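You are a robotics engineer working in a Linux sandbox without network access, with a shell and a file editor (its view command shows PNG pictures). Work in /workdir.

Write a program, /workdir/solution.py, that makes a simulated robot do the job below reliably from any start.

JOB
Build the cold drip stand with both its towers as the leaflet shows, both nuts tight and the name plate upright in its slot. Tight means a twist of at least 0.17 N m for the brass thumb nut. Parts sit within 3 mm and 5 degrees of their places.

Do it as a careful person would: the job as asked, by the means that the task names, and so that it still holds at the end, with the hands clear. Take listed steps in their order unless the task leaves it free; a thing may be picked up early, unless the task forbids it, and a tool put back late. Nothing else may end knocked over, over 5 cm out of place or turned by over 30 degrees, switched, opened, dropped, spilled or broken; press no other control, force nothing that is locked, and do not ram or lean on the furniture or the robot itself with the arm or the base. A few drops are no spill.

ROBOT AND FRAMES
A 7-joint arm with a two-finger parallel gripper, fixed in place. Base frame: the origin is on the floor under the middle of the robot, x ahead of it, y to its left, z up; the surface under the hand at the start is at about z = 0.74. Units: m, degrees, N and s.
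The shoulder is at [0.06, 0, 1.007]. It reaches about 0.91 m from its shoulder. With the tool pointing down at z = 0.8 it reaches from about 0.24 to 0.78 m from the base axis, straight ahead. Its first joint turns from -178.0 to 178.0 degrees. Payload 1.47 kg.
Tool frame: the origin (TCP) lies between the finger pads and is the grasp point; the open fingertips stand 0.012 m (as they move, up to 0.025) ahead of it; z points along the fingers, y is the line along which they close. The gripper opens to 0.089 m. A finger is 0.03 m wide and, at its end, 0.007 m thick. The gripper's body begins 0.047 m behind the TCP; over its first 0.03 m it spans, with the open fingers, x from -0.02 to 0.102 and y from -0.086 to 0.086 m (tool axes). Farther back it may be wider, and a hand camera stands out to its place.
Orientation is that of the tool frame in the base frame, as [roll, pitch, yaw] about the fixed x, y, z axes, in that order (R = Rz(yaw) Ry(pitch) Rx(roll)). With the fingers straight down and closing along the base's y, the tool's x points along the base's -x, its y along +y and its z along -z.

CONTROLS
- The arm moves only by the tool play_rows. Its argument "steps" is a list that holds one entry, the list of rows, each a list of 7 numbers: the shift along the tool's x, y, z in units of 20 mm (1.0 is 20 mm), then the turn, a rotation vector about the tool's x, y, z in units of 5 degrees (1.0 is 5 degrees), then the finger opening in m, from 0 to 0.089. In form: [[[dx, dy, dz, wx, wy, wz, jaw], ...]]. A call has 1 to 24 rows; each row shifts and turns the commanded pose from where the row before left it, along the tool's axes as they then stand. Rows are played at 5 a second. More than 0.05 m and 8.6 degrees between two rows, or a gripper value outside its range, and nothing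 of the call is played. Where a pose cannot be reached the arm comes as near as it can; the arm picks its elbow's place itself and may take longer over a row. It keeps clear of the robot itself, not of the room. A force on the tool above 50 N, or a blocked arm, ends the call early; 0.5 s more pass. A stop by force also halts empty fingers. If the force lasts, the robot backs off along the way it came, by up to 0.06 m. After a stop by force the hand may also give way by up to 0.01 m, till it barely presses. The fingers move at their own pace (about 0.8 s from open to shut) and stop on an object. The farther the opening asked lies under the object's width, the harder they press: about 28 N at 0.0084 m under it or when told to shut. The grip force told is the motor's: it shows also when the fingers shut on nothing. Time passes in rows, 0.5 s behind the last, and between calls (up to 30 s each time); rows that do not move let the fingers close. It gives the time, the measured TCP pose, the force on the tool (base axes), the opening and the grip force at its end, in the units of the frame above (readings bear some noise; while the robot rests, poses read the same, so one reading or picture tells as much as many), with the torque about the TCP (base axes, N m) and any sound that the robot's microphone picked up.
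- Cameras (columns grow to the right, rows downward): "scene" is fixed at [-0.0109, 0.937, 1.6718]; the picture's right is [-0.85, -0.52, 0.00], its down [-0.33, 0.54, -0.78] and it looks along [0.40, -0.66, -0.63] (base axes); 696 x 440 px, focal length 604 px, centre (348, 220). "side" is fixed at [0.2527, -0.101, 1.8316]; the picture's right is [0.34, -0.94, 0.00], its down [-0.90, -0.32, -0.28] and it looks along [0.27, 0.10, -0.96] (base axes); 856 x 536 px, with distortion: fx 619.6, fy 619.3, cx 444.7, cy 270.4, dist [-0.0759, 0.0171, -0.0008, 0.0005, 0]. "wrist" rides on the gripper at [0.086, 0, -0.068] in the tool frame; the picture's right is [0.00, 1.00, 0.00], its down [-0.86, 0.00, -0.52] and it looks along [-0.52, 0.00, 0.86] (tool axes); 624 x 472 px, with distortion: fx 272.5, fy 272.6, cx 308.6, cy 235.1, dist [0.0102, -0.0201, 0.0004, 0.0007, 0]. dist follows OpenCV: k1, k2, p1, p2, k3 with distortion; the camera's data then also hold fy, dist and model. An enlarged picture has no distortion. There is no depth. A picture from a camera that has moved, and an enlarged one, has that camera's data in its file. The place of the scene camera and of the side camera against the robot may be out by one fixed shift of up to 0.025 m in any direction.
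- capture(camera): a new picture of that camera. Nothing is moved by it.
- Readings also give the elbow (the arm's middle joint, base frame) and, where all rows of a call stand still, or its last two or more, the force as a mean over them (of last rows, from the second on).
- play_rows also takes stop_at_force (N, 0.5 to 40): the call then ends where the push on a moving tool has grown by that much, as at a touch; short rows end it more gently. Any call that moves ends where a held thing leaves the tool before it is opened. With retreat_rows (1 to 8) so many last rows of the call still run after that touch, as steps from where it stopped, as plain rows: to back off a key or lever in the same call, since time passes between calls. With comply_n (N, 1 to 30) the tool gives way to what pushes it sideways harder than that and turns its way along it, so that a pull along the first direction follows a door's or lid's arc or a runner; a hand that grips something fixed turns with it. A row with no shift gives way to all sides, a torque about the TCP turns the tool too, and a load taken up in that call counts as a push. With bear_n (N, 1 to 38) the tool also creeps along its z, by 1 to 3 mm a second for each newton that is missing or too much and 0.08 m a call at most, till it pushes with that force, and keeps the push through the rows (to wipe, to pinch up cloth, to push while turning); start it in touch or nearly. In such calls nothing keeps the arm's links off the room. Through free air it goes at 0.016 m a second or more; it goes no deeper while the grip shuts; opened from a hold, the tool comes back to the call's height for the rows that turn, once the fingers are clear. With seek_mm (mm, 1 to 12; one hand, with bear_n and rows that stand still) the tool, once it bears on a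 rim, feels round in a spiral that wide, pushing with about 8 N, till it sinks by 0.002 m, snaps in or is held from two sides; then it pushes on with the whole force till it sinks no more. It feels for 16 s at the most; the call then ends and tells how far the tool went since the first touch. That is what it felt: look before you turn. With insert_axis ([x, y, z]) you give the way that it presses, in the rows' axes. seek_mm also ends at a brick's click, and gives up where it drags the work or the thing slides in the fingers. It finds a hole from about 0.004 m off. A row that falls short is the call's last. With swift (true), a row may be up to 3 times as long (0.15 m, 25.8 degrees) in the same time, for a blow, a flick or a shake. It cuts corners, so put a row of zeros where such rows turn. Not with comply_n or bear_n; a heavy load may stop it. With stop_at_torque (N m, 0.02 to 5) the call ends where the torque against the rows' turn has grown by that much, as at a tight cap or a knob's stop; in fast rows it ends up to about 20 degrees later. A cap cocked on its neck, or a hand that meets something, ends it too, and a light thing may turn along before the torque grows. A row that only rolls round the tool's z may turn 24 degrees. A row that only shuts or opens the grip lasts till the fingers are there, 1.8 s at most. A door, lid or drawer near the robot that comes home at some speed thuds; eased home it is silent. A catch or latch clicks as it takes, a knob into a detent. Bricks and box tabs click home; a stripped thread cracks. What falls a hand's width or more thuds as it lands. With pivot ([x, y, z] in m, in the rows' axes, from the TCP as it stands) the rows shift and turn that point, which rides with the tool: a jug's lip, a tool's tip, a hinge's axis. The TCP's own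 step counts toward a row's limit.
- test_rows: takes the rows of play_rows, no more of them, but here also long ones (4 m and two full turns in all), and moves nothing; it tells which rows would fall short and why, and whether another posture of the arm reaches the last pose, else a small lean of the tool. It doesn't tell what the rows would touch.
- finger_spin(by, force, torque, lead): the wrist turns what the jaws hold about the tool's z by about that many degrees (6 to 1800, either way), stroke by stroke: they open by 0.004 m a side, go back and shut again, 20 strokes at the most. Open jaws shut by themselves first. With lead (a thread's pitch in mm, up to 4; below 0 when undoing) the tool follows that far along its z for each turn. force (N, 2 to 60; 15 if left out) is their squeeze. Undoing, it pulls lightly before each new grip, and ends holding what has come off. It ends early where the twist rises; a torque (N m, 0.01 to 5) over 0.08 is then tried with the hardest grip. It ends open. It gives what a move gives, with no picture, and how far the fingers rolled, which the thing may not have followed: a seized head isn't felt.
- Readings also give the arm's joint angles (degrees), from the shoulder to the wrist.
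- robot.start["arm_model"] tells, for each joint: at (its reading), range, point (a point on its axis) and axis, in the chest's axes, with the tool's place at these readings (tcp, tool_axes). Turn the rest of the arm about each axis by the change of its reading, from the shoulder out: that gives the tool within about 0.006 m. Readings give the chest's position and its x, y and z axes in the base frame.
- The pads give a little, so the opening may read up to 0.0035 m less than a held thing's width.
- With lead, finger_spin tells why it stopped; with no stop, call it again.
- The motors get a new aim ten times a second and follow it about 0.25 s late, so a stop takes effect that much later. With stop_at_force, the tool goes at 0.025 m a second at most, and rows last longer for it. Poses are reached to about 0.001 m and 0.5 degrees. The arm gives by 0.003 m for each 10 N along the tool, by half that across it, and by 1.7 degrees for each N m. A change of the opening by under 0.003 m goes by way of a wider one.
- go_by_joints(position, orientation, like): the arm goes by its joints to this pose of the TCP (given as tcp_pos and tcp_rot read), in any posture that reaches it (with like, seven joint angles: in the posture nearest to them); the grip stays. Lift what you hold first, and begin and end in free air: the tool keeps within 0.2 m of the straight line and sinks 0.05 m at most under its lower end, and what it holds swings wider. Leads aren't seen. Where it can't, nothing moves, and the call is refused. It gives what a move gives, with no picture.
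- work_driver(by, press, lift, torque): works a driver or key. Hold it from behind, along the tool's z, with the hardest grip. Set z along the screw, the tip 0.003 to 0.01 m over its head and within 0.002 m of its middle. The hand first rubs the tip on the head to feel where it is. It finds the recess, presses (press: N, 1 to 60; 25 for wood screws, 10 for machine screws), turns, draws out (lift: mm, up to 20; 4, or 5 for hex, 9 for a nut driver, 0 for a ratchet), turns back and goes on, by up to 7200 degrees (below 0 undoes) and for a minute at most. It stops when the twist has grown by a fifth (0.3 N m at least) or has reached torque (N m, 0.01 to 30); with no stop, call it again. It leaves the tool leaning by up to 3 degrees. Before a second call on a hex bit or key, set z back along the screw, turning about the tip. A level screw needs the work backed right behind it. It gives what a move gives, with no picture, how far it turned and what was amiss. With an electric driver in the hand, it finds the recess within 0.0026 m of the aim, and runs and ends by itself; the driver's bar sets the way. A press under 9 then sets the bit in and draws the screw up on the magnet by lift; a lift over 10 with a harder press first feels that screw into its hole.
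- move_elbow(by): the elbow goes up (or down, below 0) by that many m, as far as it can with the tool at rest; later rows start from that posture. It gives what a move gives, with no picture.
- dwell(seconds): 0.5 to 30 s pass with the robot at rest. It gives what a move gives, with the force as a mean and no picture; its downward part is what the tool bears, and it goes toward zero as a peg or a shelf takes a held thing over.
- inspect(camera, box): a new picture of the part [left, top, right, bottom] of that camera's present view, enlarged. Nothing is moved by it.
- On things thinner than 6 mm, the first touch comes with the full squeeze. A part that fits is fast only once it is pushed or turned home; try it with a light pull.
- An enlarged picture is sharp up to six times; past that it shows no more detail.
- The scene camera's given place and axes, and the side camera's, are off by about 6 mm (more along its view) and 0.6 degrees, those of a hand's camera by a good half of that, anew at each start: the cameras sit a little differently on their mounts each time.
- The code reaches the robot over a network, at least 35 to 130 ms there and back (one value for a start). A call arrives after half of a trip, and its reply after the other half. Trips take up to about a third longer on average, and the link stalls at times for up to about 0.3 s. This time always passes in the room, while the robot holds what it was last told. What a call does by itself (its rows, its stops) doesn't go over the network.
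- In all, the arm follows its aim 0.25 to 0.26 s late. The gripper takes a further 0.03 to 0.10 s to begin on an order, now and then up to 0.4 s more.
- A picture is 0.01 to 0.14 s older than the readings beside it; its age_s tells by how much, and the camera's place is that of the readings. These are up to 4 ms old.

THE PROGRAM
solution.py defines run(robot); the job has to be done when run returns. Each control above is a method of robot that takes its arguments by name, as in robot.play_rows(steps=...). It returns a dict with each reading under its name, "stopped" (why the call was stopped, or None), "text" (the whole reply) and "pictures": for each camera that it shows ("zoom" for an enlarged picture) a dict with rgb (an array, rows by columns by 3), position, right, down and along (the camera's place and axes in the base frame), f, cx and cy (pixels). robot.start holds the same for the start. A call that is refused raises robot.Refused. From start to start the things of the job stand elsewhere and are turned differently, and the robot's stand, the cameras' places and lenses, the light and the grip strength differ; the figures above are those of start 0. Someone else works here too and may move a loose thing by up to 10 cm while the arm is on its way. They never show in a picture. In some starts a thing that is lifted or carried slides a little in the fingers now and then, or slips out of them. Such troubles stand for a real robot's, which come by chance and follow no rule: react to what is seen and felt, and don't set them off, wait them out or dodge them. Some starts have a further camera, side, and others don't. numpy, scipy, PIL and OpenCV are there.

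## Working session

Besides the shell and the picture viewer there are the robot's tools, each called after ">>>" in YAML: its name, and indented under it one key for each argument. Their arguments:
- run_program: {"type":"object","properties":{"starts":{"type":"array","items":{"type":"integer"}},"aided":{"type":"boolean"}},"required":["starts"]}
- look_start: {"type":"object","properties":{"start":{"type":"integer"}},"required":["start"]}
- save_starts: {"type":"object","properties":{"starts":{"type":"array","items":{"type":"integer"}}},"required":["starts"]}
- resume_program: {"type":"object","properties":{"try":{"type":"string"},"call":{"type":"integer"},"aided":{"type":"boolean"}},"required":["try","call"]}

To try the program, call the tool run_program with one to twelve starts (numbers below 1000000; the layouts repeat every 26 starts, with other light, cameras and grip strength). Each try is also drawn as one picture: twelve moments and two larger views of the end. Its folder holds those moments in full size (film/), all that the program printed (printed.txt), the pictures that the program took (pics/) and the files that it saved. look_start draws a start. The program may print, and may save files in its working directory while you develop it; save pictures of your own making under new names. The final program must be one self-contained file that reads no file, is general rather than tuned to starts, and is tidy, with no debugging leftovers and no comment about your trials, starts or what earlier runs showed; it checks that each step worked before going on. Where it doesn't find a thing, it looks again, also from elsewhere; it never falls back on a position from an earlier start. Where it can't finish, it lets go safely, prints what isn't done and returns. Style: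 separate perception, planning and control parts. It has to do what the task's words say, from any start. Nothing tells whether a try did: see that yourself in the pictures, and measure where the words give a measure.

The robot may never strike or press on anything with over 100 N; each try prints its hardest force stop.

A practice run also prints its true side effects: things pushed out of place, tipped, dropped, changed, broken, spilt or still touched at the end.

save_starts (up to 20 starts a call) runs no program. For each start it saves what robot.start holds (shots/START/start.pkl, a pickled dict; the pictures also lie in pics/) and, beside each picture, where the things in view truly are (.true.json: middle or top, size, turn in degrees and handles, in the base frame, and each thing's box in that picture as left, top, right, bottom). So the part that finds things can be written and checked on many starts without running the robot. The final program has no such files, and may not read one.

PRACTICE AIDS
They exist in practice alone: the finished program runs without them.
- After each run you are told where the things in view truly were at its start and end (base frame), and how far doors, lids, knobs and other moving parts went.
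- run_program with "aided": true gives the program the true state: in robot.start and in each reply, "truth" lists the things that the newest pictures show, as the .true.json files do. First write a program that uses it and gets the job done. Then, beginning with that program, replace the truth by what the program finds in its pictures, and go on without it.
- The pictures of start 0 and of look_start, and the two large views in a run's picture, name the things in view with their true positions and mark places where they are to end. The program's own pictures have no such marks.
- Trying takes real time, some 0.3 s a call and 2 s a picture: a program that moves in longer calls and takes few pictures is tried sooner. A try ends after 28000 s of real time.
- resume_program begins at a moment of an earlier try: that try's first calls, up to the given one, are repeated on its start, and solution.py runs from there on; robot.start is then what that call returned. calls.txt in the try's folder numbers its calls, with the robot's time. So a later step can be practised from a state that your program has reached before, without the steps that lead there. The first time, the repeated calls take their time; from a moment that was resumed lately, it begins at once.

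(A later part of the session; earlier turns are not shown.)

```bash
cd /workdir; ls; wc -l src/*.py src_v1/*.py
```

```text
build.py
dev
mont.py
pics
runs
shots
solution.py
src
src_v1
start0
   348 src/a_data.py
   355 src/b_perception.py
   291 src/c_planning.py
   167 src/d_control.py
   279 src/e_job.py
   313 src_v1/a_data.py
   334 src_v1/b_perception.py
   291 src_v1/c_planning.py
   167 src_v1/d_control.py
   279 src_v1/e_job.py
  2824 total
```

```bash
cd /workdir; cat src/a_data.py
```

```text
"""Builds the cold drip stand in the order of its leaflet.

The hand camera surveys the table and is calibrated on the stand's base. Each part is then looked
at closely, picked from above, checked in the hand, lowered by touch and checked in its place.
Parts that can't be picked from above are first set down on a free spot.

Units are m, degrees, N and s. Poses are 4 x 4 matrices in the robot's base frame.
"""
from copy import copy
from dataclasses import dataclass, field, replace
from functools import cached_property

import cv2
import numpy as np
from scipy import fft, ndimage
from scipy.optimize import least_squares
from scipy.spatial.transform import Rotation

# ======================================================================================
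# Geometry
# ======================================================================================


def frame(position=(0, 0, 0), yaw=0.0, pitch=0.0, roll=0.0):
    pose = np.eye(4)
    pose[:3, :3] = Rotation.from_euler("xyz", [roll, pitch, yaw], degrees=True).as_matrix()
    pose[:3, 3] = position
    return pose


def shifted(pose, shift):
    pose = pose.copy()
    pose[:3, 3] += shift
    return pose


def raised(pose, height):
    return shifted(pose, (0, 0, height))


def carried(pose, points):
    return np.asarray(points) @ pose[:3, :3].T + pose[:3, 3]


def yaw_of(pose):
    return np.degrees(np.arctan2(-pose[0, 1], pose[1, 1]))


def tilt_of(pose):
    return np.degrees(np.arccos(np.clip(pose[2, 2], -1, 1)))


def turn_between(a, b):
    """The rotation vector from one pose to another, in the axes of the first."""
    return Rotation.from_matrix(a[:3, :3].T @ b[:3, :3]).as_rotvec(degrees=True)


def standing(pose, z=None):
    """The pose set upright, on the table or at a height."""
    return frame((*pose[:2, 3], TABLE_Z if z is None else z), yaw_of(pose))


def wrapped(angle):
    return (angle + 180) % 360 - 180


def apart(a, b):
    """Level distance between two poses."""
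    return np.linalg.norm(a[:2, 3] - b[:2, 3])


def spaced(low, high, step):
    return np.linspace(low, high, int(np.ceil(abs(high - low) / step - 1e-9)) + 1)


def lattice(*axes):
    return np.stack(np.meshgrid(*axes, indexing="ij"), -1).reshape(-1, len(axes))


def ring_points(radius, z, count=24, x=0.0):
    angles = np.linspace(0, 2 * np.pi, count, endpoint=False)
    return np.stack([x + radius * np.cos(angles), radius * np.sin(angles), np.full(count, z)], 1)


# An edge is an array of samples, each [point, tangent, facing]. An outline is a function that gives
# the samples that show to an eye.
UP = np.array([0.0, 0.0, 1.0])


def circle(radius, z, x=0.0, on_wall=False):
    count = int(np.clip(radius * 2400, 16, 64))
    outward = ring_points(1.0, 0.0, count)
    facing = outward if on_wall else np.tile(UP, (count, 1))
    return np.stack([ring_points(radius, z, count, x), np.cross(UP, outward), facing], 1)


def rectangle(half_length, front, back, z, step):
    corners = np.array([[-half_length, front, z], [half_length, front, z],
                        [half_length, back, z], [-half_length, back, z]])
    samples = []
    for start, end in zip(corners, np.roll(corners, -1, 0)):
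        length = np.linalg.norm(end - start)
        for share in np.linspace(0, 1, max(8, int(length / step)))[1:-1]:
            samples.append([start + share * (end - start), (end - start) / length, UP])
    return np.array(samples)


def joined(*edges):
    return np.concatenate(edges)


def shown_to(eye, edge):
    return edge[((eye - edge[:, 0]) * edge[:, 2]).sum(1) > 0.01]


# ======================================================================================
# The kit
# ======================================================================================

TABLE_Z = 0.74
TOWER_X, ROD_X, SLOT_Y = 0.043, 0.108, -0.055
TOWERS, RODS = ((-TOWER_X, 0), (TOWER_X, 0)), ((-ROD_X, 0), (ROD_X, 0))
BASE_TOP, BASE_MIDDLE_Y, ROD_TOP = 0.024, -0.012, 0.147
LEAFLET_HALF_WIDTH, LEAFLET_TOP, LEAFLET_DEPTH = 0.21, (0.14, 0.27), 0.21


@dataclass(frozen=True, eq=False)
class Kind:
    """A kind of part. Its frame lies in the middle of its foot, with x along it if it is long."""
    name: str
    size: tuple         # length, breadth, height
    top: np.ndarray     # the level edges that are searched for, all at one height
    more: np.ndarray    # further edges that help to fit its pose
    colours: tuple      # (points, red, blue, light): log ratios against the table's colour
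    width: float = 0    # between the finger pads
    bite: float = 0     # how far the fingertips reach under its top
    deep_bite: float = 0  # the same where it is only moved on the table
    seats: tuple = ()   # x, y in the stand's frame: x along the stand, y toward its back
    entry: float = 0    # height over the table of what it has to go into or onto
    seat: float = 0     # height of its foot over the table when it sits
    let_go: float = 0   # how far over its seat the lowering ends

    @property
    def height(self):
        return self.size[2]

    @property
    def is_round(self):
        return self.size[0] == self.size[1]

    def outline(self, eye):
        """The outline of the upright part, seen from above."""
        return shown_to(eye, joined(self.top, self.more))

    @cached_property
    def surface(self):
        """Points on the top and the sides of the cylinder or box around it."""
        length, breadth, height = self.size
        heights = spaced(0, height, 0.008)
        if self.is_round:
            rings = [(length / 2, z) for z in heights] + [(r, height) for r in spaced(0, length / 2, 0.008)[:-1]]
            return np.concatenate([ring_points(r, z, int(r * 800) + 1) for r, z in rings])
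        points = lattice(spaced(-length / 2, length / 2, 0.008), spaced(-breadth / 2, breadth / 2, 0.008), heights)
        return points[(np.abs(points) > np.array([length / 2, breadth / 2, height]) - 1e-6).any(1)]


def band(inner, outer, z):
    return np.concatenate([ring_points(r, z, 16) for r in np.linspace(inner, outer, 3)])


def strips(half_length, ys, z):
    return lattice(np.linspace(-half_length, half_length, 16), ys, [z])


BASE = Kind(
    "base", (0.260, 0.115, BASE_TOP),
    rectangle(0.130, -0.0695, 0.0453, 0.0232, 0.004),
    joined(*[circle(r, 0.0312, x) for r in (0.030, 0.032) for x in (-TOWER_X, TOWER_X)],
           rectangle(0.039, -0.064, -0.046, 0.0327, 0.004)),
    ((strips(0.12, (-0.039, 0.039), BASE_TOP), 0.38, -0.04, -0.57),))
PLATE = Kind(
    "name plate", (0.072, 0.010, 0.033),
    rectangle(0.0358, -0.005, 0.005, 0.0328, 0.002), np.zeros((0, 3, 3)),
    ((strips(0.03, (-0.002, 0, 0.002), 0.033), 0.17, 0.0, 0.39),),
    width=0.010, bite=0.020, deep_bite=0.025, seats=((0, SLOT_Y),), entry=0.034, seat=BASE_TOP)
CARAFE = Kind(
    "carafe", (0.056, 0.056, 0.075),
    circle(0.023, 0.075), joined(circle(0.0206, 0.075), circle(0.0277, 0.001)),
    ((band(0.003, 0.015, 0.075), 0.23, -0.15, -0.32), (band(0.020, 0.022, 0.075), 0.30, -0.18, -0.38)),
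    width=0.056, bite=0.034, deep_bite=0.048, seats=TOWERS, entry=0.032, seat=BASE_TOP)
COLUMN = Kind(
    "column", (0.028, 0.028, 0.096),
    joined(circle(0.0139, 0.096), circle(0.0044, 0.0954)), circle(0.0139, 0.0, on_wall=True),
    ((band(0.008, 0.012, 0.096), 0.41, -0.17, -0.25),),
    width=0.027, bite=0.030, deep_bite=0.034, seats=RODS, entry=ROD_TOP, seat=BASE_TOP)
SHELF = Kind(
    "shelf", (0.260, 0.058, 0.012),
    joined(*[circle(0.0206, 0.012, x) for x in (-TOWER_X, TOWER_X)],
           *[circle(0.0048, 0.012, x) for x in (-ROD_X, ROD_X)],
           rectangle(0.130, -0.029, 0.029, 0.012, 0.005)), np.zeros((0, 3, 3)),
    ((strips(0.12, (-0.025, 0.025), 0.012), 0.39, -0.04, -0.38),),
    width=0.058, bite=0.0105, deep_bite=0.0105, seats=((0, 0),), entry=ROD_TOP, seat=0.120)
NUT = Kind(
    "thumb nut", (0.024, 0.024, 0.016),
    joined(circle(0.0108, 0.016), circle(0.0033, 0.016)), circle(0.0112, 0.0035, on_wall=True),
    ((band(0.005, 0.009, 0.016), 0.32, -0.70, -0.05),),
    width=0.024, bite=0.012, deep_bite=0.013, seats=RODS, entry=ROD_TOP, seat=0.132, let_go=0.006)
GLASS = Kind(
    "brew glass", (0.056, 0.056, 0.068),
    circle(0.0283, 0.060), joined(circle(0.0281, 0.0643), circle(0.028, 0.0681), circle(0.028, 0.021, on_wall=True)),
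    ((band(0.003, 0.020, 0.068), 0.04, 0.04, -0.09),),
    width=0.056, bite=0.032, deep_bite=0.040, seats=TOWERS, entry=0.132, seat=0.112)
BASKET = Kind(
    "filter basket", (0.056, 0.056, 0.044),
    joined(circle(0.0281, 0.0442), circle(0.0213, 0.043)), circle(0.028, 0.0365, on_wall=True),
    ((band(0.024, 0.0265, 0.044), 0.13, 0.12, 0.20), (band(0.003, 0.018, 0.044), 0.13, 0.12, -0.79)),
    width=0.056, bite=0.0075, deep_bite=0.024, seats=TOWERS, entry=0.180, seat=0.144)
DISC = Kind(
    "spreader disc", (0.041, 0.041, 0.017),
    circle(0.0204, 0.0035), circle(0.0056, 0.017),
    ((band(0.009, 0.018, 0.003), 0.15, 0.08, 0.37),),
    width=0.013, bite=0.010, deep_bite=0.012, seats=TOWERS, entry=0.188, seat=0.168, let_go=0.0145)
VALVE = Kind(
    "drip valve", (0.056, 0.056, 0.029),
    joined(circle(0.0278, 0.029), circle(0.0192, 0.0288)), circle(0.028, 0.0145, on_wall=True),
    ((band(0.022, 0.026, 0.029), 0.14, 0.12, -0.70), (band(0.003, 0.016, 0.029), 0.15, 0.12, -0.90)),
    width=0.056, bite=0.018, deep_bite=0.024, seats=TOWERS, entry=0.188, seat=0.1805)
TANK = Kind(
    "water tank", (0.056, 0.056, 0.058),
    circle(0.028, 0.0581), joined(circle(0.025, 0.0571), circle(0.028, 0.010, on_wall=True)),
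    ((band(0.003, 0.026, 0.058), -0.07, 0.16, -0.23),),
    width=0.056, bite=0.032, deep_bite=0.040, seats=TOWERS, entry=0.2095, seat=0.202)
LID = Kind(
    "tank lid", (0.056, 0.056, 0.024),
    circle(0.0279, 0.0115), joined(circle(0.0064, 0.0243), circle(0.0279, 0.0076, on_wall=True)),
    ((band(0.003, 0.025, 0.012), 0.38, -0.04, -0.62),),
    width=0.016, bite=0.010, deep_bite=0.010, seats=TOWERS, entry=0.260, seat=0.253)
LEAFLET_ORDER = (PLATE, CARAFE, COLUMN, SHELF, NUT, GLASS, BASKET, DISC, VALVE, TANK, LID)
HOSTS = {PLATE: BASE, CARAFE: BASE, COLUMN: BASE, SHELF: BASE, NUT: SHELF, GLASS: SHELF,
         BASKET: GLASS, DISC: BASKET, VALVE: BASKET, TANK: VALVE, LID: TANK}


@dataclass(eq=False)
class Part:
    kind: Kind
    pose: np.ndarray

    @property
    def points(self):
        return carried(self.pose, self.kind.surface)

    @property
    def middle(self):
        return carried(self.pose, (0, 0, self.kind.height / 2))

    @property
    def top(self):
        return self.points[:, 2].max()

    @property
    def has_fallen(self):
        return tilt_of(self.pose) > 25

    def gap_to(self, points):
        """Distance of points from the cylinder or box around the part, below zero inside it."""
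        half = np.array(self.kind.size) / 2
        local = np.abs(carried(np.linalg.inv(self.pose), points) - (0, 0, half[2]))
        if self.kind.is_round:
            local, half = np.stack([np.hypot(local[..., 0], local[..., 1]), local[..., 2]], -1), half[1:]
        return np.linalg.norm(np.maximum(local - half, 0), axis=-1) + np.minimum((local - half).max(-1), 0)


@dataclass
class Scene:
    """What is known of the table. The frames of table, stand and leaflet have y away from the robot."""
    table: np.ndarray
    table_size: tuple
    stand: np.ndarray = None
    leaflet: np.ndarray = None
    loose: list = field(default_factory=list)
    built: list = field(default_factory=list)   # (kind, seat) of what sits on the stand

    def seat_pose(self, kind, seat):
        return self.stand @ frame((*seat, kind.seat))

    def base(self):
        return Part(BASE, self.stand @ frame((0, BASE_MIDDLE_Y, 0)))

    def built_parts(self):
        return [Part(kind, self.seat_pose(kind, seat)) for kind, seat in self.built]

    def host(self, kind, seat):
        """The part that takes a kind at a seat."""
        host = HOSTS[kind]
        return Part(host, self.seat_pose(host, seat if seat in host.seats else (0, 0)))

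    def without(self, *parts):
        return replace(self, loose=[part for part in self.loose if part not in parts])

    def on_table(self, points, margin=0.0):
        local = carried(np.linalg.inv(self.table), points)[..., :2]
        return (np.abs(local) <= np.array(self.table_size) / 2 - margin).all(-1)


# ======================================================================================
# The robot
# ======================================================================================

SHOULDER = np.array([0.06, 0.0, 1.007])
UPPER_ARM, FOREARM, FOREARM_KINK = 0.2977, 0.3512, np.radians(12.75)
WRIST_BACK, WRIST_ASIDE = 0.247, 0.076
WIDEST = 0.089
PAD_HALF_WIDTH = 0.015
CAMERA_AT = np.array([0.086, 0.0, -0.0685])
CAMERA_AXES = np.array([[0, 1, 0], [-0.8558, 0, -0.5173], [-0.5173, 0, 0.8558]]).T


def tool_pose(position, yaw, lean=0.0, roll=0.0):
    """Fingers down, the camera on the side of the yaw, and the fingers swung that way by the lean."""
    return frame(position, yaw, -lean, 180 + roll)


def fingertip(opening):
    """How far the fingertips stand ahead of the TCP."""
    return np.sqrt(0.055 ** 2 - (opening / 2 - 0.009) ** 2) - 0.030


def finger_boxes(opening):
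    """One finger, as boxes [low corner, high corner] in the tool frame. The other is its mirror."""
    tip, y = fingertip(opening), opening / 2
    return np.array([
        [[-0.015, y, tip - 0.045], [0.015, y + 0.007, tip]],
        [[-0.010, y, tip - 0.048], [0.010, y + 0.014, tip - 0.008]],
        [[-0.015, y, tip - 0.060], [0.015, y + 0.029, tip - 0.036]],
        [[-0.012, y, -0.095], [0.012, y + 0.048, -0.030 - 0.35 * opening]]])


PALM_BOXES = np.array([
    [[-0.024, -0.052, -0.080], [0.030, 0.052, -0.047]],
    [[-0.040, -0.052, -0.170], [0.040, 0.052, -0.075]],
    [[-0.058, -0.019, -0.138], [-0.030, 0.019, -0.090]],
    [[0.030, -0.020, -0.110], [0.115, 0.020, -0.058]]])


def corners(boxes):
    """The corners of boxes and of their mirrors."""
    points = np.concatenate([lattice(*box.T) for box in boxes])
    return np.r_[points, points * (1, -1, 1)]
```

```bash
cd /workdir; cat src/b_perception.py
```

```text
# ======================================================================================
# Perception
# ======================================================================================

MAP_STEP = 0.00125
FAINT_EDGE = 0.02       # a slope of the log colour, per pixel, that counts as half an edge
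LEAST_SHOWN = 0.3       # the share of an outline that has to be in view for a full score


def log_colours(rgb):
    return np.log(rgb.astype(np.float32) + 12)


def greenness(colours):
    return colours[..., 1] - (colours[..., 0] + colours[..., 2]) / 2


def sample(image, pixels):
    flat = pixels.reshape(-1, 2).astype(np.float32)
    grid = np.resize(flat, (len(flat) // 1024 + 1, 1024, 2))
    values = cv2.remap(image, grid, None, cv2.INTER_LINEAR, borderMode=cv2.BORDER_CONSTANT)
    return values.reshape(-1, *image.shape[2:])[:len(flat)].reshape(pixels.shape[:-1] + image.shape[2:])


def edge_field(colours):
    """Per pixel a vector at twice the angle of the colour's slope, 0 to 1 long with its strength."""
    dx, dy = cv2.Sobel(colours, -1, 1, 0, scale=1 / 8), cv2.Sobel(colours, -1, 0, 1, scale=1 / 8)
    xx, yy, xy = (np.einsum("ijk,ijk->ij", a, b) for a, b in ((dx, dx), (dy, dy), (dx, dy)))
    return np.dstack([xx - yy, 2 * xy]) / (xx + yy + FAINT_EDGE ** 2)[..., None]


@dataclass
class Mount:
    """How the hand camera differs from its data: shift, turn (radians) and focal length (share)."""
    error: np.ndarray = field(default_factory=lambda: np.zeros(7))


class View:
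    """An undistorted picture of the hand camera."""

    def __init__(self, picture, tool, opening, mount):
        self.tool, self.mount = tool, mount
        self.axes = np.stack([picture["right"], picture["down"], picture["along"]], 1)
        self.focal, self.centre = picture["f"], np.array([picture["cx"], picture["cy"]]) - 0.5
        self.colours = cv2.GaussianBlur(log_colours(picture["rgb"]), (0, 0), 0.7)
        self.edges = edge_field(self.colours)
        self.free = np.ones(self.colours.shape[:2], np.float32)
        self.free[:3] = self.free[-3:] = self.free[:, :3] = self.free[:, -3:] = 0
        for box in finger_boxes(opening):
            for points in np.split(corners([box]), 2):
                self.hide(carried(tool, points))
        green = (greenness(self.colours) > 0.07) & (self.free > 0)
        self.table_colour = np.median(self.colours[green if green.any() else ~green], 0)

    def camera(self):
        error = self.mount.error
        position = self.tool[:3, 3] + self.axes @ (CAMERA_AT @ CAMERA_AXES + error[:3])
        return position, self.axes @ Rotation.from_rotvec(error[3:6]).as_matrix(), self.focal * (1 + error[6])

    def project(self, points):
        position, axes, focal = self.camera()
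        local = (points - position) @ axes
        return local[..., :2] / np.maximum(local[..., 2:], 1e-3) * focal + self.centre

    def trace(self, outline, pose, shifts=0.0):
        """Points, pixels, normals in the picture, and visibility of an outline at a pose."""
        edge = outline(carried(np.linalg.inv(pose), self.camera()[0]))
        points = carried(pose, edge[:, 0])
        along = self.project(points + 1e-4 * edge[:, 1] @ pose[:3, :3].T) - self.project(points)
        normals = along[:, ::-1] * (1, -1) / (np.linalg.norm(along, axis=1, keepdims=True) + 1e-9)
        pixels = self.project(points + shifts)
        return edge[:, 0], pixels, normals, sample(self.free, pixels) > 0.99

    def hide(self, points):
        """Leaves out of the picture what the hull of the points covers."""
        pixels = np.clip(self.project(points), -20000, 20000).round().astype(np.int32)
        cv2.fillConvexPoly(self.free, cv2.convexHull(pixels), 0)

    def without(self, parts):
        view = copy(self)
        view.free = self.free.copy()
        for part in parts:
            view.hide(part.points)
        view.free = cv2.erode(view.free, np.ones((5, 5)))
        return view

    def hide_leaflet(self, leaflet):
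        position, axes, focal = self.camera()
        rows, columns = self.free.shape
        pixels = lattice(np.arange(rows), np.arange(columns))[:, ::-1]
        rays = np.c_[(pixels - self.centre) / focal, np.ones(len(pixels))] @ axes.T @ leaflet[:3, :3]
        origin = carried(np.linalg.inv(leaflet), position)
        for slope in (np.array([0, *LEAFLET_TOP]), np.array([0, LEAFLET_DEPTH, 0])):
            normal, length = np.cross((1, 0, 0), slope), np.linalg.norm(slope)
            distance = -(origin @ normal) / (rays @ normal + 1e-12)
            hits = origin + distance[:, None] * rays
            covered = ((distance > 0) & (np.abs(hits[:, 0]) < LEAFLET_HALF_WIDTH + 0.006)
                       & (np.abs(hits @ slope / length - length / 2) < length / 2 + 0.006))
            self.free[covered.reshape(rows, columns)] = 0


def find_table(picture):
    """The table's frame and size, from the green area in a fixed camera's picture."""
    points = lattice(spaced(-0.5, 1.4, 0.005), spaced(-1.25, 1.25, 0.005), [TABLE_Z])
    local = (points - picture["position"]) @ np.stack([picture["right"], picture["down"], picture["along"]], 1)
    pixels = local[:, :2] / np.maximum(local[:, 2:], 1e-3) * picture["f"] + (picture["cx"], picture["cy"])
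    green = greenness(sample(log_colours(picture["rgb"]), pixels)).reshape(381, -1) > 0.075
    labels, _ = ndimage.label(ndimage.binary_opening(green, np.ones((3, 3))))
    largest = labels.ravel() == 1 + np.bincount(labels.ravel(), minlength=2)[1:].argmax()
    centre, size, yaw = cv2.minAreaRect(points[largest, :2].astype(np.float32))
    yaw += 90 * (size[0] < size[1])
    return facing_robot(frame((*centre, TABLE_Z), yaw)), (max(size), min(size))


def facing_robot(pose):
    """The pose, turned by half a turn if its y points toward the robot."""
    return pose if pose[:2, 1] @ (pose[:2, 3] - SHOULDER[:2]) > 0 else pose @ frame(yaw=180)


class TableMap:
    """The views of an area of the table, redrawn from straight above at any height."""

    def __init__(self, views, origin, size):
        self.views, self.origin = views, origin
        self.xs, self.ys = (np.arange(-extent / 2, extent / 2, MAP_STEP) for extent in size)

    def layers(self, height):
        points = carried(self.origin, lattice(self.xs, self.ys, [height])).astype(np.float32)
        for view in self.views:
            pixels = view.project(points).astype(np.float32).reshape(len(self.xs), -1, 2)
            colours, free = (cv2.remap(image, pixels, None, cv2.INTER_LINEAR) for image in (view.colours, view.free))
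            yield view, colours, cv2.erode(free, np.ones((3, 3))) > 0.99

    def edges(self, height):
        total, count = 0, 0.5
        for _, colours, free in self.layers(height):
            total, count = total + edge_field(colours) * free[..., None], count + free
        return (-total[..., 0] + 1j * total[..., 1]) / count

    def matches(self, image, points, weights_at, yaws, count):
        """The best poses for weighted points on the image."""
        shape = [fft.next_fast_len(n + int(np.abs(points).max() / MAP_STEP) + 8) for n in image.shape]
        image = ndimage.gaussian_filter(image.astype(np.complex64), 0.6)
        spectrum = fft.fft2(image, shape)
        best, best_yaw = np.full(image.shape, -np.inf), np.zeros(image.shape)
        for yaw in yaws:
            cells = np.round(carried(frame(yaw=yaw), points)[:, :2] / MAP_STEP).astype(int)
            kernel = np.zeros(shape, np.complex64)
            np.add.at(kernel, tuple(cells.T), weights_at(yaw))
            score = fft.ifft2(spectrum * fft.fft2(kernel).conj()).real[:image.shape[0], :image.shape[1]]
            best_yaw[score > best] = yaw
            best = np.maximum(best, score)
        peaks = np.argwhere((best == ndimage.maximum_filter(best, 11)) & (best > 1e-3))
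        peaks = peaks[np.argsort(-best[tuple(peaks.T)])[:count]]
        return [self.origin @ frame((self.xs[i], self.ys[j], 0), best_yaw[i, j]) for i, j in peaks]

    def candidates(self, kind, count):
        points, tangents = kind.top[:, 0], kind.top[:, 1]
        doubled = -(tangents[:, 0] + 1j * tangents[:, 1]) ** 2 / len(points)
        step = np.degrees(2 * MAP_STEP / np.abs(points[:, 0]).mean())
        yaws = [0] if kind.is_round else np.arange(0, 180, step)
        return self.matches(self.edges(points[0, 2]), points,
                            lambda yaw: doubled * np.exp(2j * np.radians(yaw)), yaws, count)

    def leaflet(self):
        """The leaflet's frame, in the middle of its lower edge: paper behind it, none before or beside."""
        paper, seen = 1.0, False
        for view, colours, free in self.layers(0.0):
            covered = greenness(colours) < 0.6 * greenness(view.table_colour)
            paper, seen = paper * (covered | ~free), seen | free
        points = lattice(spaced(-0.24, 0.24, 0.004) + 0.002, spaced(-0.03, 0.03, 0.004), [0])
        inside = (np.abs(points[:, 0]) < LEAFLET_HALF_WIDTH) & (points[:, 1] > 0)
        found = self.matches(paper * seen, points, lambda _: 2.0 * inside - 1, spaced(-30, 30, 1.5), 1)
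        return found[0] if found else None


def agreement(views, outline, pose, shifts=np.zeros((1, 3))):
    """How well the pictures show an outline at a pose, up to 1, for each shift of the pose."""
    total, count, least = 0, 0, 1
    for view in views:
        points, pixels, normals, shown = view.trace(outline, pose, shifts[:, None])
        vectors = sample(view.edges, pixels)
        x, y = normals.T
        total += ((vectors[..., 0] * (x * x - y * y) + vectors[..., 1] * 2 * x * y) * shown).sum(1)
        count, least = count + shown.sum(1), max(least, LEAST_SHOWN * len(points))
    return total / np.maximum(count, least)


def best_shift(views, outline, pose, search, step):
    """The score and the pose at which the outline agrees best, within a level search distance."""
    steps = spaced(-search, search, step)
    shifts = lattice(steps, steps, [0])
    scores = agreement(views, outline, pose, shifts)
    return scores.max(), shifted(pose, shifts[scores.argmax()])


def colour_of(views, points, pose):
    """Red, blue and light of the points against the table, as log ratios; None if they don't show."""
    found = []
    for view in views:
        pixels = view.project(carried(pose, points))
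        shown = sample(view.free, pixels) > 0.99
        if shown.mean() > 0.3:
            found.append(sample(view.colours, pixels)[shown] - view.table_colour)
    if not found:
        return None
    red, green, blue = np.concatenate(found).T
    return np.median([red - green, blue - green, green], 1)


def colour_misfit(views, kind, pose):
    """How far the colours at a pose are from those of the kind; about 1 is usual for the right kind."""
    misfits = []
    for points, red, blue, light in kind.colours:
        seen = colour_of(views, points, pose)
        hue_spread = 0.03 + 0.2 * np.hypot(red, blue)
        misfits.append(9.0 if seen is None else
                       np.linalg.norm((seen - (red, blue, light)) / (hue_spread, hue_spread, 0.3)))
    return np.mean(misfits)


def refine(views, outline, arrange, spread, reaches):
    """Fits the values that arrange turns into a pose, so that the outline lies on edges in the views.

    The values start at zero, and spread tells how far they are expected to stray from it.
    """
    def nearest_edges(view, pose, reach):
        points, pixels, normals, shown = view.trace(outline, pose)
        scale = view.focal / np.linalg.norm(pose[:3, 3] - view.camera()[0])
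        offsets = spaced(-1, 1, 0.04) * max(2.0, reach * scale)
        line = pixels[:, None] + normals[:, None] * offsets[:, None]
        step = 0.6 * normals[:, None]
        slope = np.linalg.norm(sample(view.colours, line + step) - sample(view.colours, line - step), axis=2)
        strength = np.sqrt(slope) * (1 - 0.5 * (offsets / offsets[-1]) ** 2)
        peak = (slope >= np.roll(slope, 1, 1)) & (slope > np.roll(slope, -1, 1))
        peak[:, [0, -1]] = False
        pick = np.arange(len(points)), (strength * peak).argmax(1)
        keep = shown & peak[pick] & (slope[pick] > FAINT_EDGE)
        return points[keep], line[pick][keep], normals[keep] / max(1.0, reach * scale / 4)

    values = np.zeros(len(spread))
    for reach in reaches:
        targets = [nearest_edges(view, arrange(values * spread), reach) for view in views]

        def misfit(trial):
            pose = arrange(trial * spread)
            errors = np.concatenate([((view.project(carried(pose, points)) - pixels) * normals).sum(1)
                                     for view, (points, pixels, normals) in zip(views, targets)])
            return np.r_[np.arcsinh(2 * errors) / 2, trial]

        values = least_squares(misfit, values, x_scale="jac", max_nfev=12).x
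    return arrange(values * spread)


def settle(views, outline, kind, pose, search):
    """The best pose within the search distance of a pose, at the same height and tilt."""
    pose = best_shift(views, outline, pose, search, 0.0007)[1]
    turns = not kind.is_round or Part(kind, pose).has_fallen
    return refine(views, outline, lambda v: frame(pose[:3, 3] + (*v[:2], 0), v[2] * turns) @ shifted(pose, -pose[:3, 3]),
                  (0.003, 0.003, 3), (0.003, 0.002, 0.001, 0.0007) if turns else (0.001, 0.0007))


def calibrate(views, mount, stand):
    """Fits the camera's mount and the stand's pose together, and gives the latter."""
    before = mount.error.copy()

    def arrange(values):
        mount.error = before + values[3:]
        return stand @ frame((*values[:2], 0), values[2])

    spread = (0.01, 0.01, 3, 0.003, 0.003, 0.01, 0.006, 0.006, 0.006, 0.002)
    return refine(views, BASE.outline, arrange, spread, (0.008, 0.006, 0.004, 0.003, 0.002, 0.0015, 0.001, 0.001))


def rated(views, kind, pose):
    """A rough pose improved a little, and how much it looks like a part of the kind, up to 1."""
    score, pose = best_shift(views, kind.outline, pose, 0.0015, 0.00075)
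    return score - 0.04 * max(0.0, colour_misfit(views, kind, pose) ** 2 - 1), pose


def find_stand(table_map, scene):
    """The stand's pose, with what is built on it, or None."""
    found = []
    for pose in table_map.candidates(BASE, 3):
        turned = pose @ frame((0, 2 * BASE_MIDDLE_Y, 0), 180)
        for stand in (pose, turned):
            views = [view.without(replace(scene, stand=stand).built_parts()) for view in table_map.views]
            found.append(rated(views, BASE, settle(views, BASE.outline, BASE, stand, 0.002)))
    print('    stand scores', [round(item[0], 2) for item in found])  # DEV
    score, pose = max(found, key=lambda item: item[0], default=(0, None))
    return pose if score > 0.4 else None


def find_parts(table_map, scene, wanted):
    """The upright loose parts on the table; wanted is a list of kinds, one for each part."""
    found = []
    for kind in set(wanted):
        for pose in table_map.candidates(kind, 24):
            if scene.base().gap_to(pose[:3, 3]) > 0.001:
                found.append((*rated(table_map.views, kind, pose), kind))
    parts = []
    for score, pose, kind in sorted(found, key=lambda item: -item[0]):
        room_left = all(part.gap_to(Part(kind, pose).points).min() > -0.004 for part in parts)
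        if score > 0.4 and room_left and sum(part.kind is kind for part in parts) < wanted.count(kind):
            parts.append(Part(kind, pose))
    return parts


def locate(view, part):
    """The exact pose of a part in a close view, or None if it isn't about where it was."""
    kind = part.kind
    pose = settle([view], kind.outline, kind, part.pose, 0.008)
    score, misfit = agreement([view], kind.outline, pose)[0], colour_misfit([view], kind, pose)
    print('    locate', kind.name, (pose[:2, 3] * 1000).round(1), 'shift %.1f score %.2f colour %.1f' % (apart(pose, part.pose) * 1000, score, misfit))  # DEV
    return pose if score > 0.35 and misfit < 4 else None


def hold_in(view, kind, hold):
    """The pose of a held part in the tool frame. It may have slid down and swung since it was gripped."""
    pivot = frame((0, 0, fingertip(kind.width) - kind.bite / 2))
    offsets = lattice(spaced(-0.0015, 0.0015, 0.0003), [0], spaced(-0.004, kind.bite, 0.0004))
    doubts = 0.08 * (offsets[:, 0] / 0.001) ** 2 + 0.05 * np.minimum(np.abs(offsets[:, 2]) / 0.001, 1)
    found = []
    for pitch in spaced(-15, 15, 2.5):
        swung = pivot @ frame(pitch=pitch) @ np.linalg.inv(pivot) @ hold
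        scores = agreement([view], kind.outline, view.tool @ swung, offsets @ view.tool[:3, :3].T)
        scores -= doubts + 0.15 * (pitch != 0)
        found.append((scores.max(), shifted(swung, offsets[scores.argmax()])))
    score, pose = max(found, key=lambda item: item[0])
    print('    hold %.2f' % score, ((pose - hold)[:3, 3] * 1000).round(1), 'pitch %.1f' % turn_between(hold, pose)[1])  # DEV
    return pose


def host_shift(view, host, others):
    """How far a part of the stand is from where it should be, as a pose to apply; None if it isn't seen."""
    view, kind = view.without([part for part in others if part.top > host.top + 0.001]), host.kind
    pose = settle([view], kind.outline, kind, host.pose, 0.006)
    score = agreement([view], kind.outline, pose)[0]
    print('    host', kind.name, ((np.linalg.inv(host.pose) @ pose)[:2, 3] * 1000).round(1), 'yaw %.1f score %.2f' % (turn_between(host.pose, pose)[2], score))  # DEV
    return pose @ np.linalg.inv(host.pose) if score > 0.3 else None


def pose_near(view, kind, seat):
    """The pose of a part that sits within a few mm of its seat, or None if it isn't seen there."""
    level = settle([view], kind.outline, kind, seat, 0.004)
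    pivot = frame((0, 0, kind.height))
    pose = refine([view], kind.outline, lambda v: level @ pivot @ frame(v[:3], 0, *v[3:]) @ np.linalg.inv(pivot),
                  (0.002, 0.002, 0.001, 1, 1), (0.0007, 0.0005))
    scores = [agreement([view], kind.outline, fit)[0] for fit in (level, pose)]
    print('    seat', kind.name, ((np.linalg.inv(seat) @ level)[:2, 3] * 1000).round(1), 'free', ((np.linalg.inv(seat) @ pose)[:3, 3] * 1000).round(1), 'tilt %.1f scores %.2f %.2f' % (tilt_of(pose), *scores))  # DEV
    if max(scores) < 0.4:
        return None
    return level if scores[0] > scores[1] - 0.15 else pose
```

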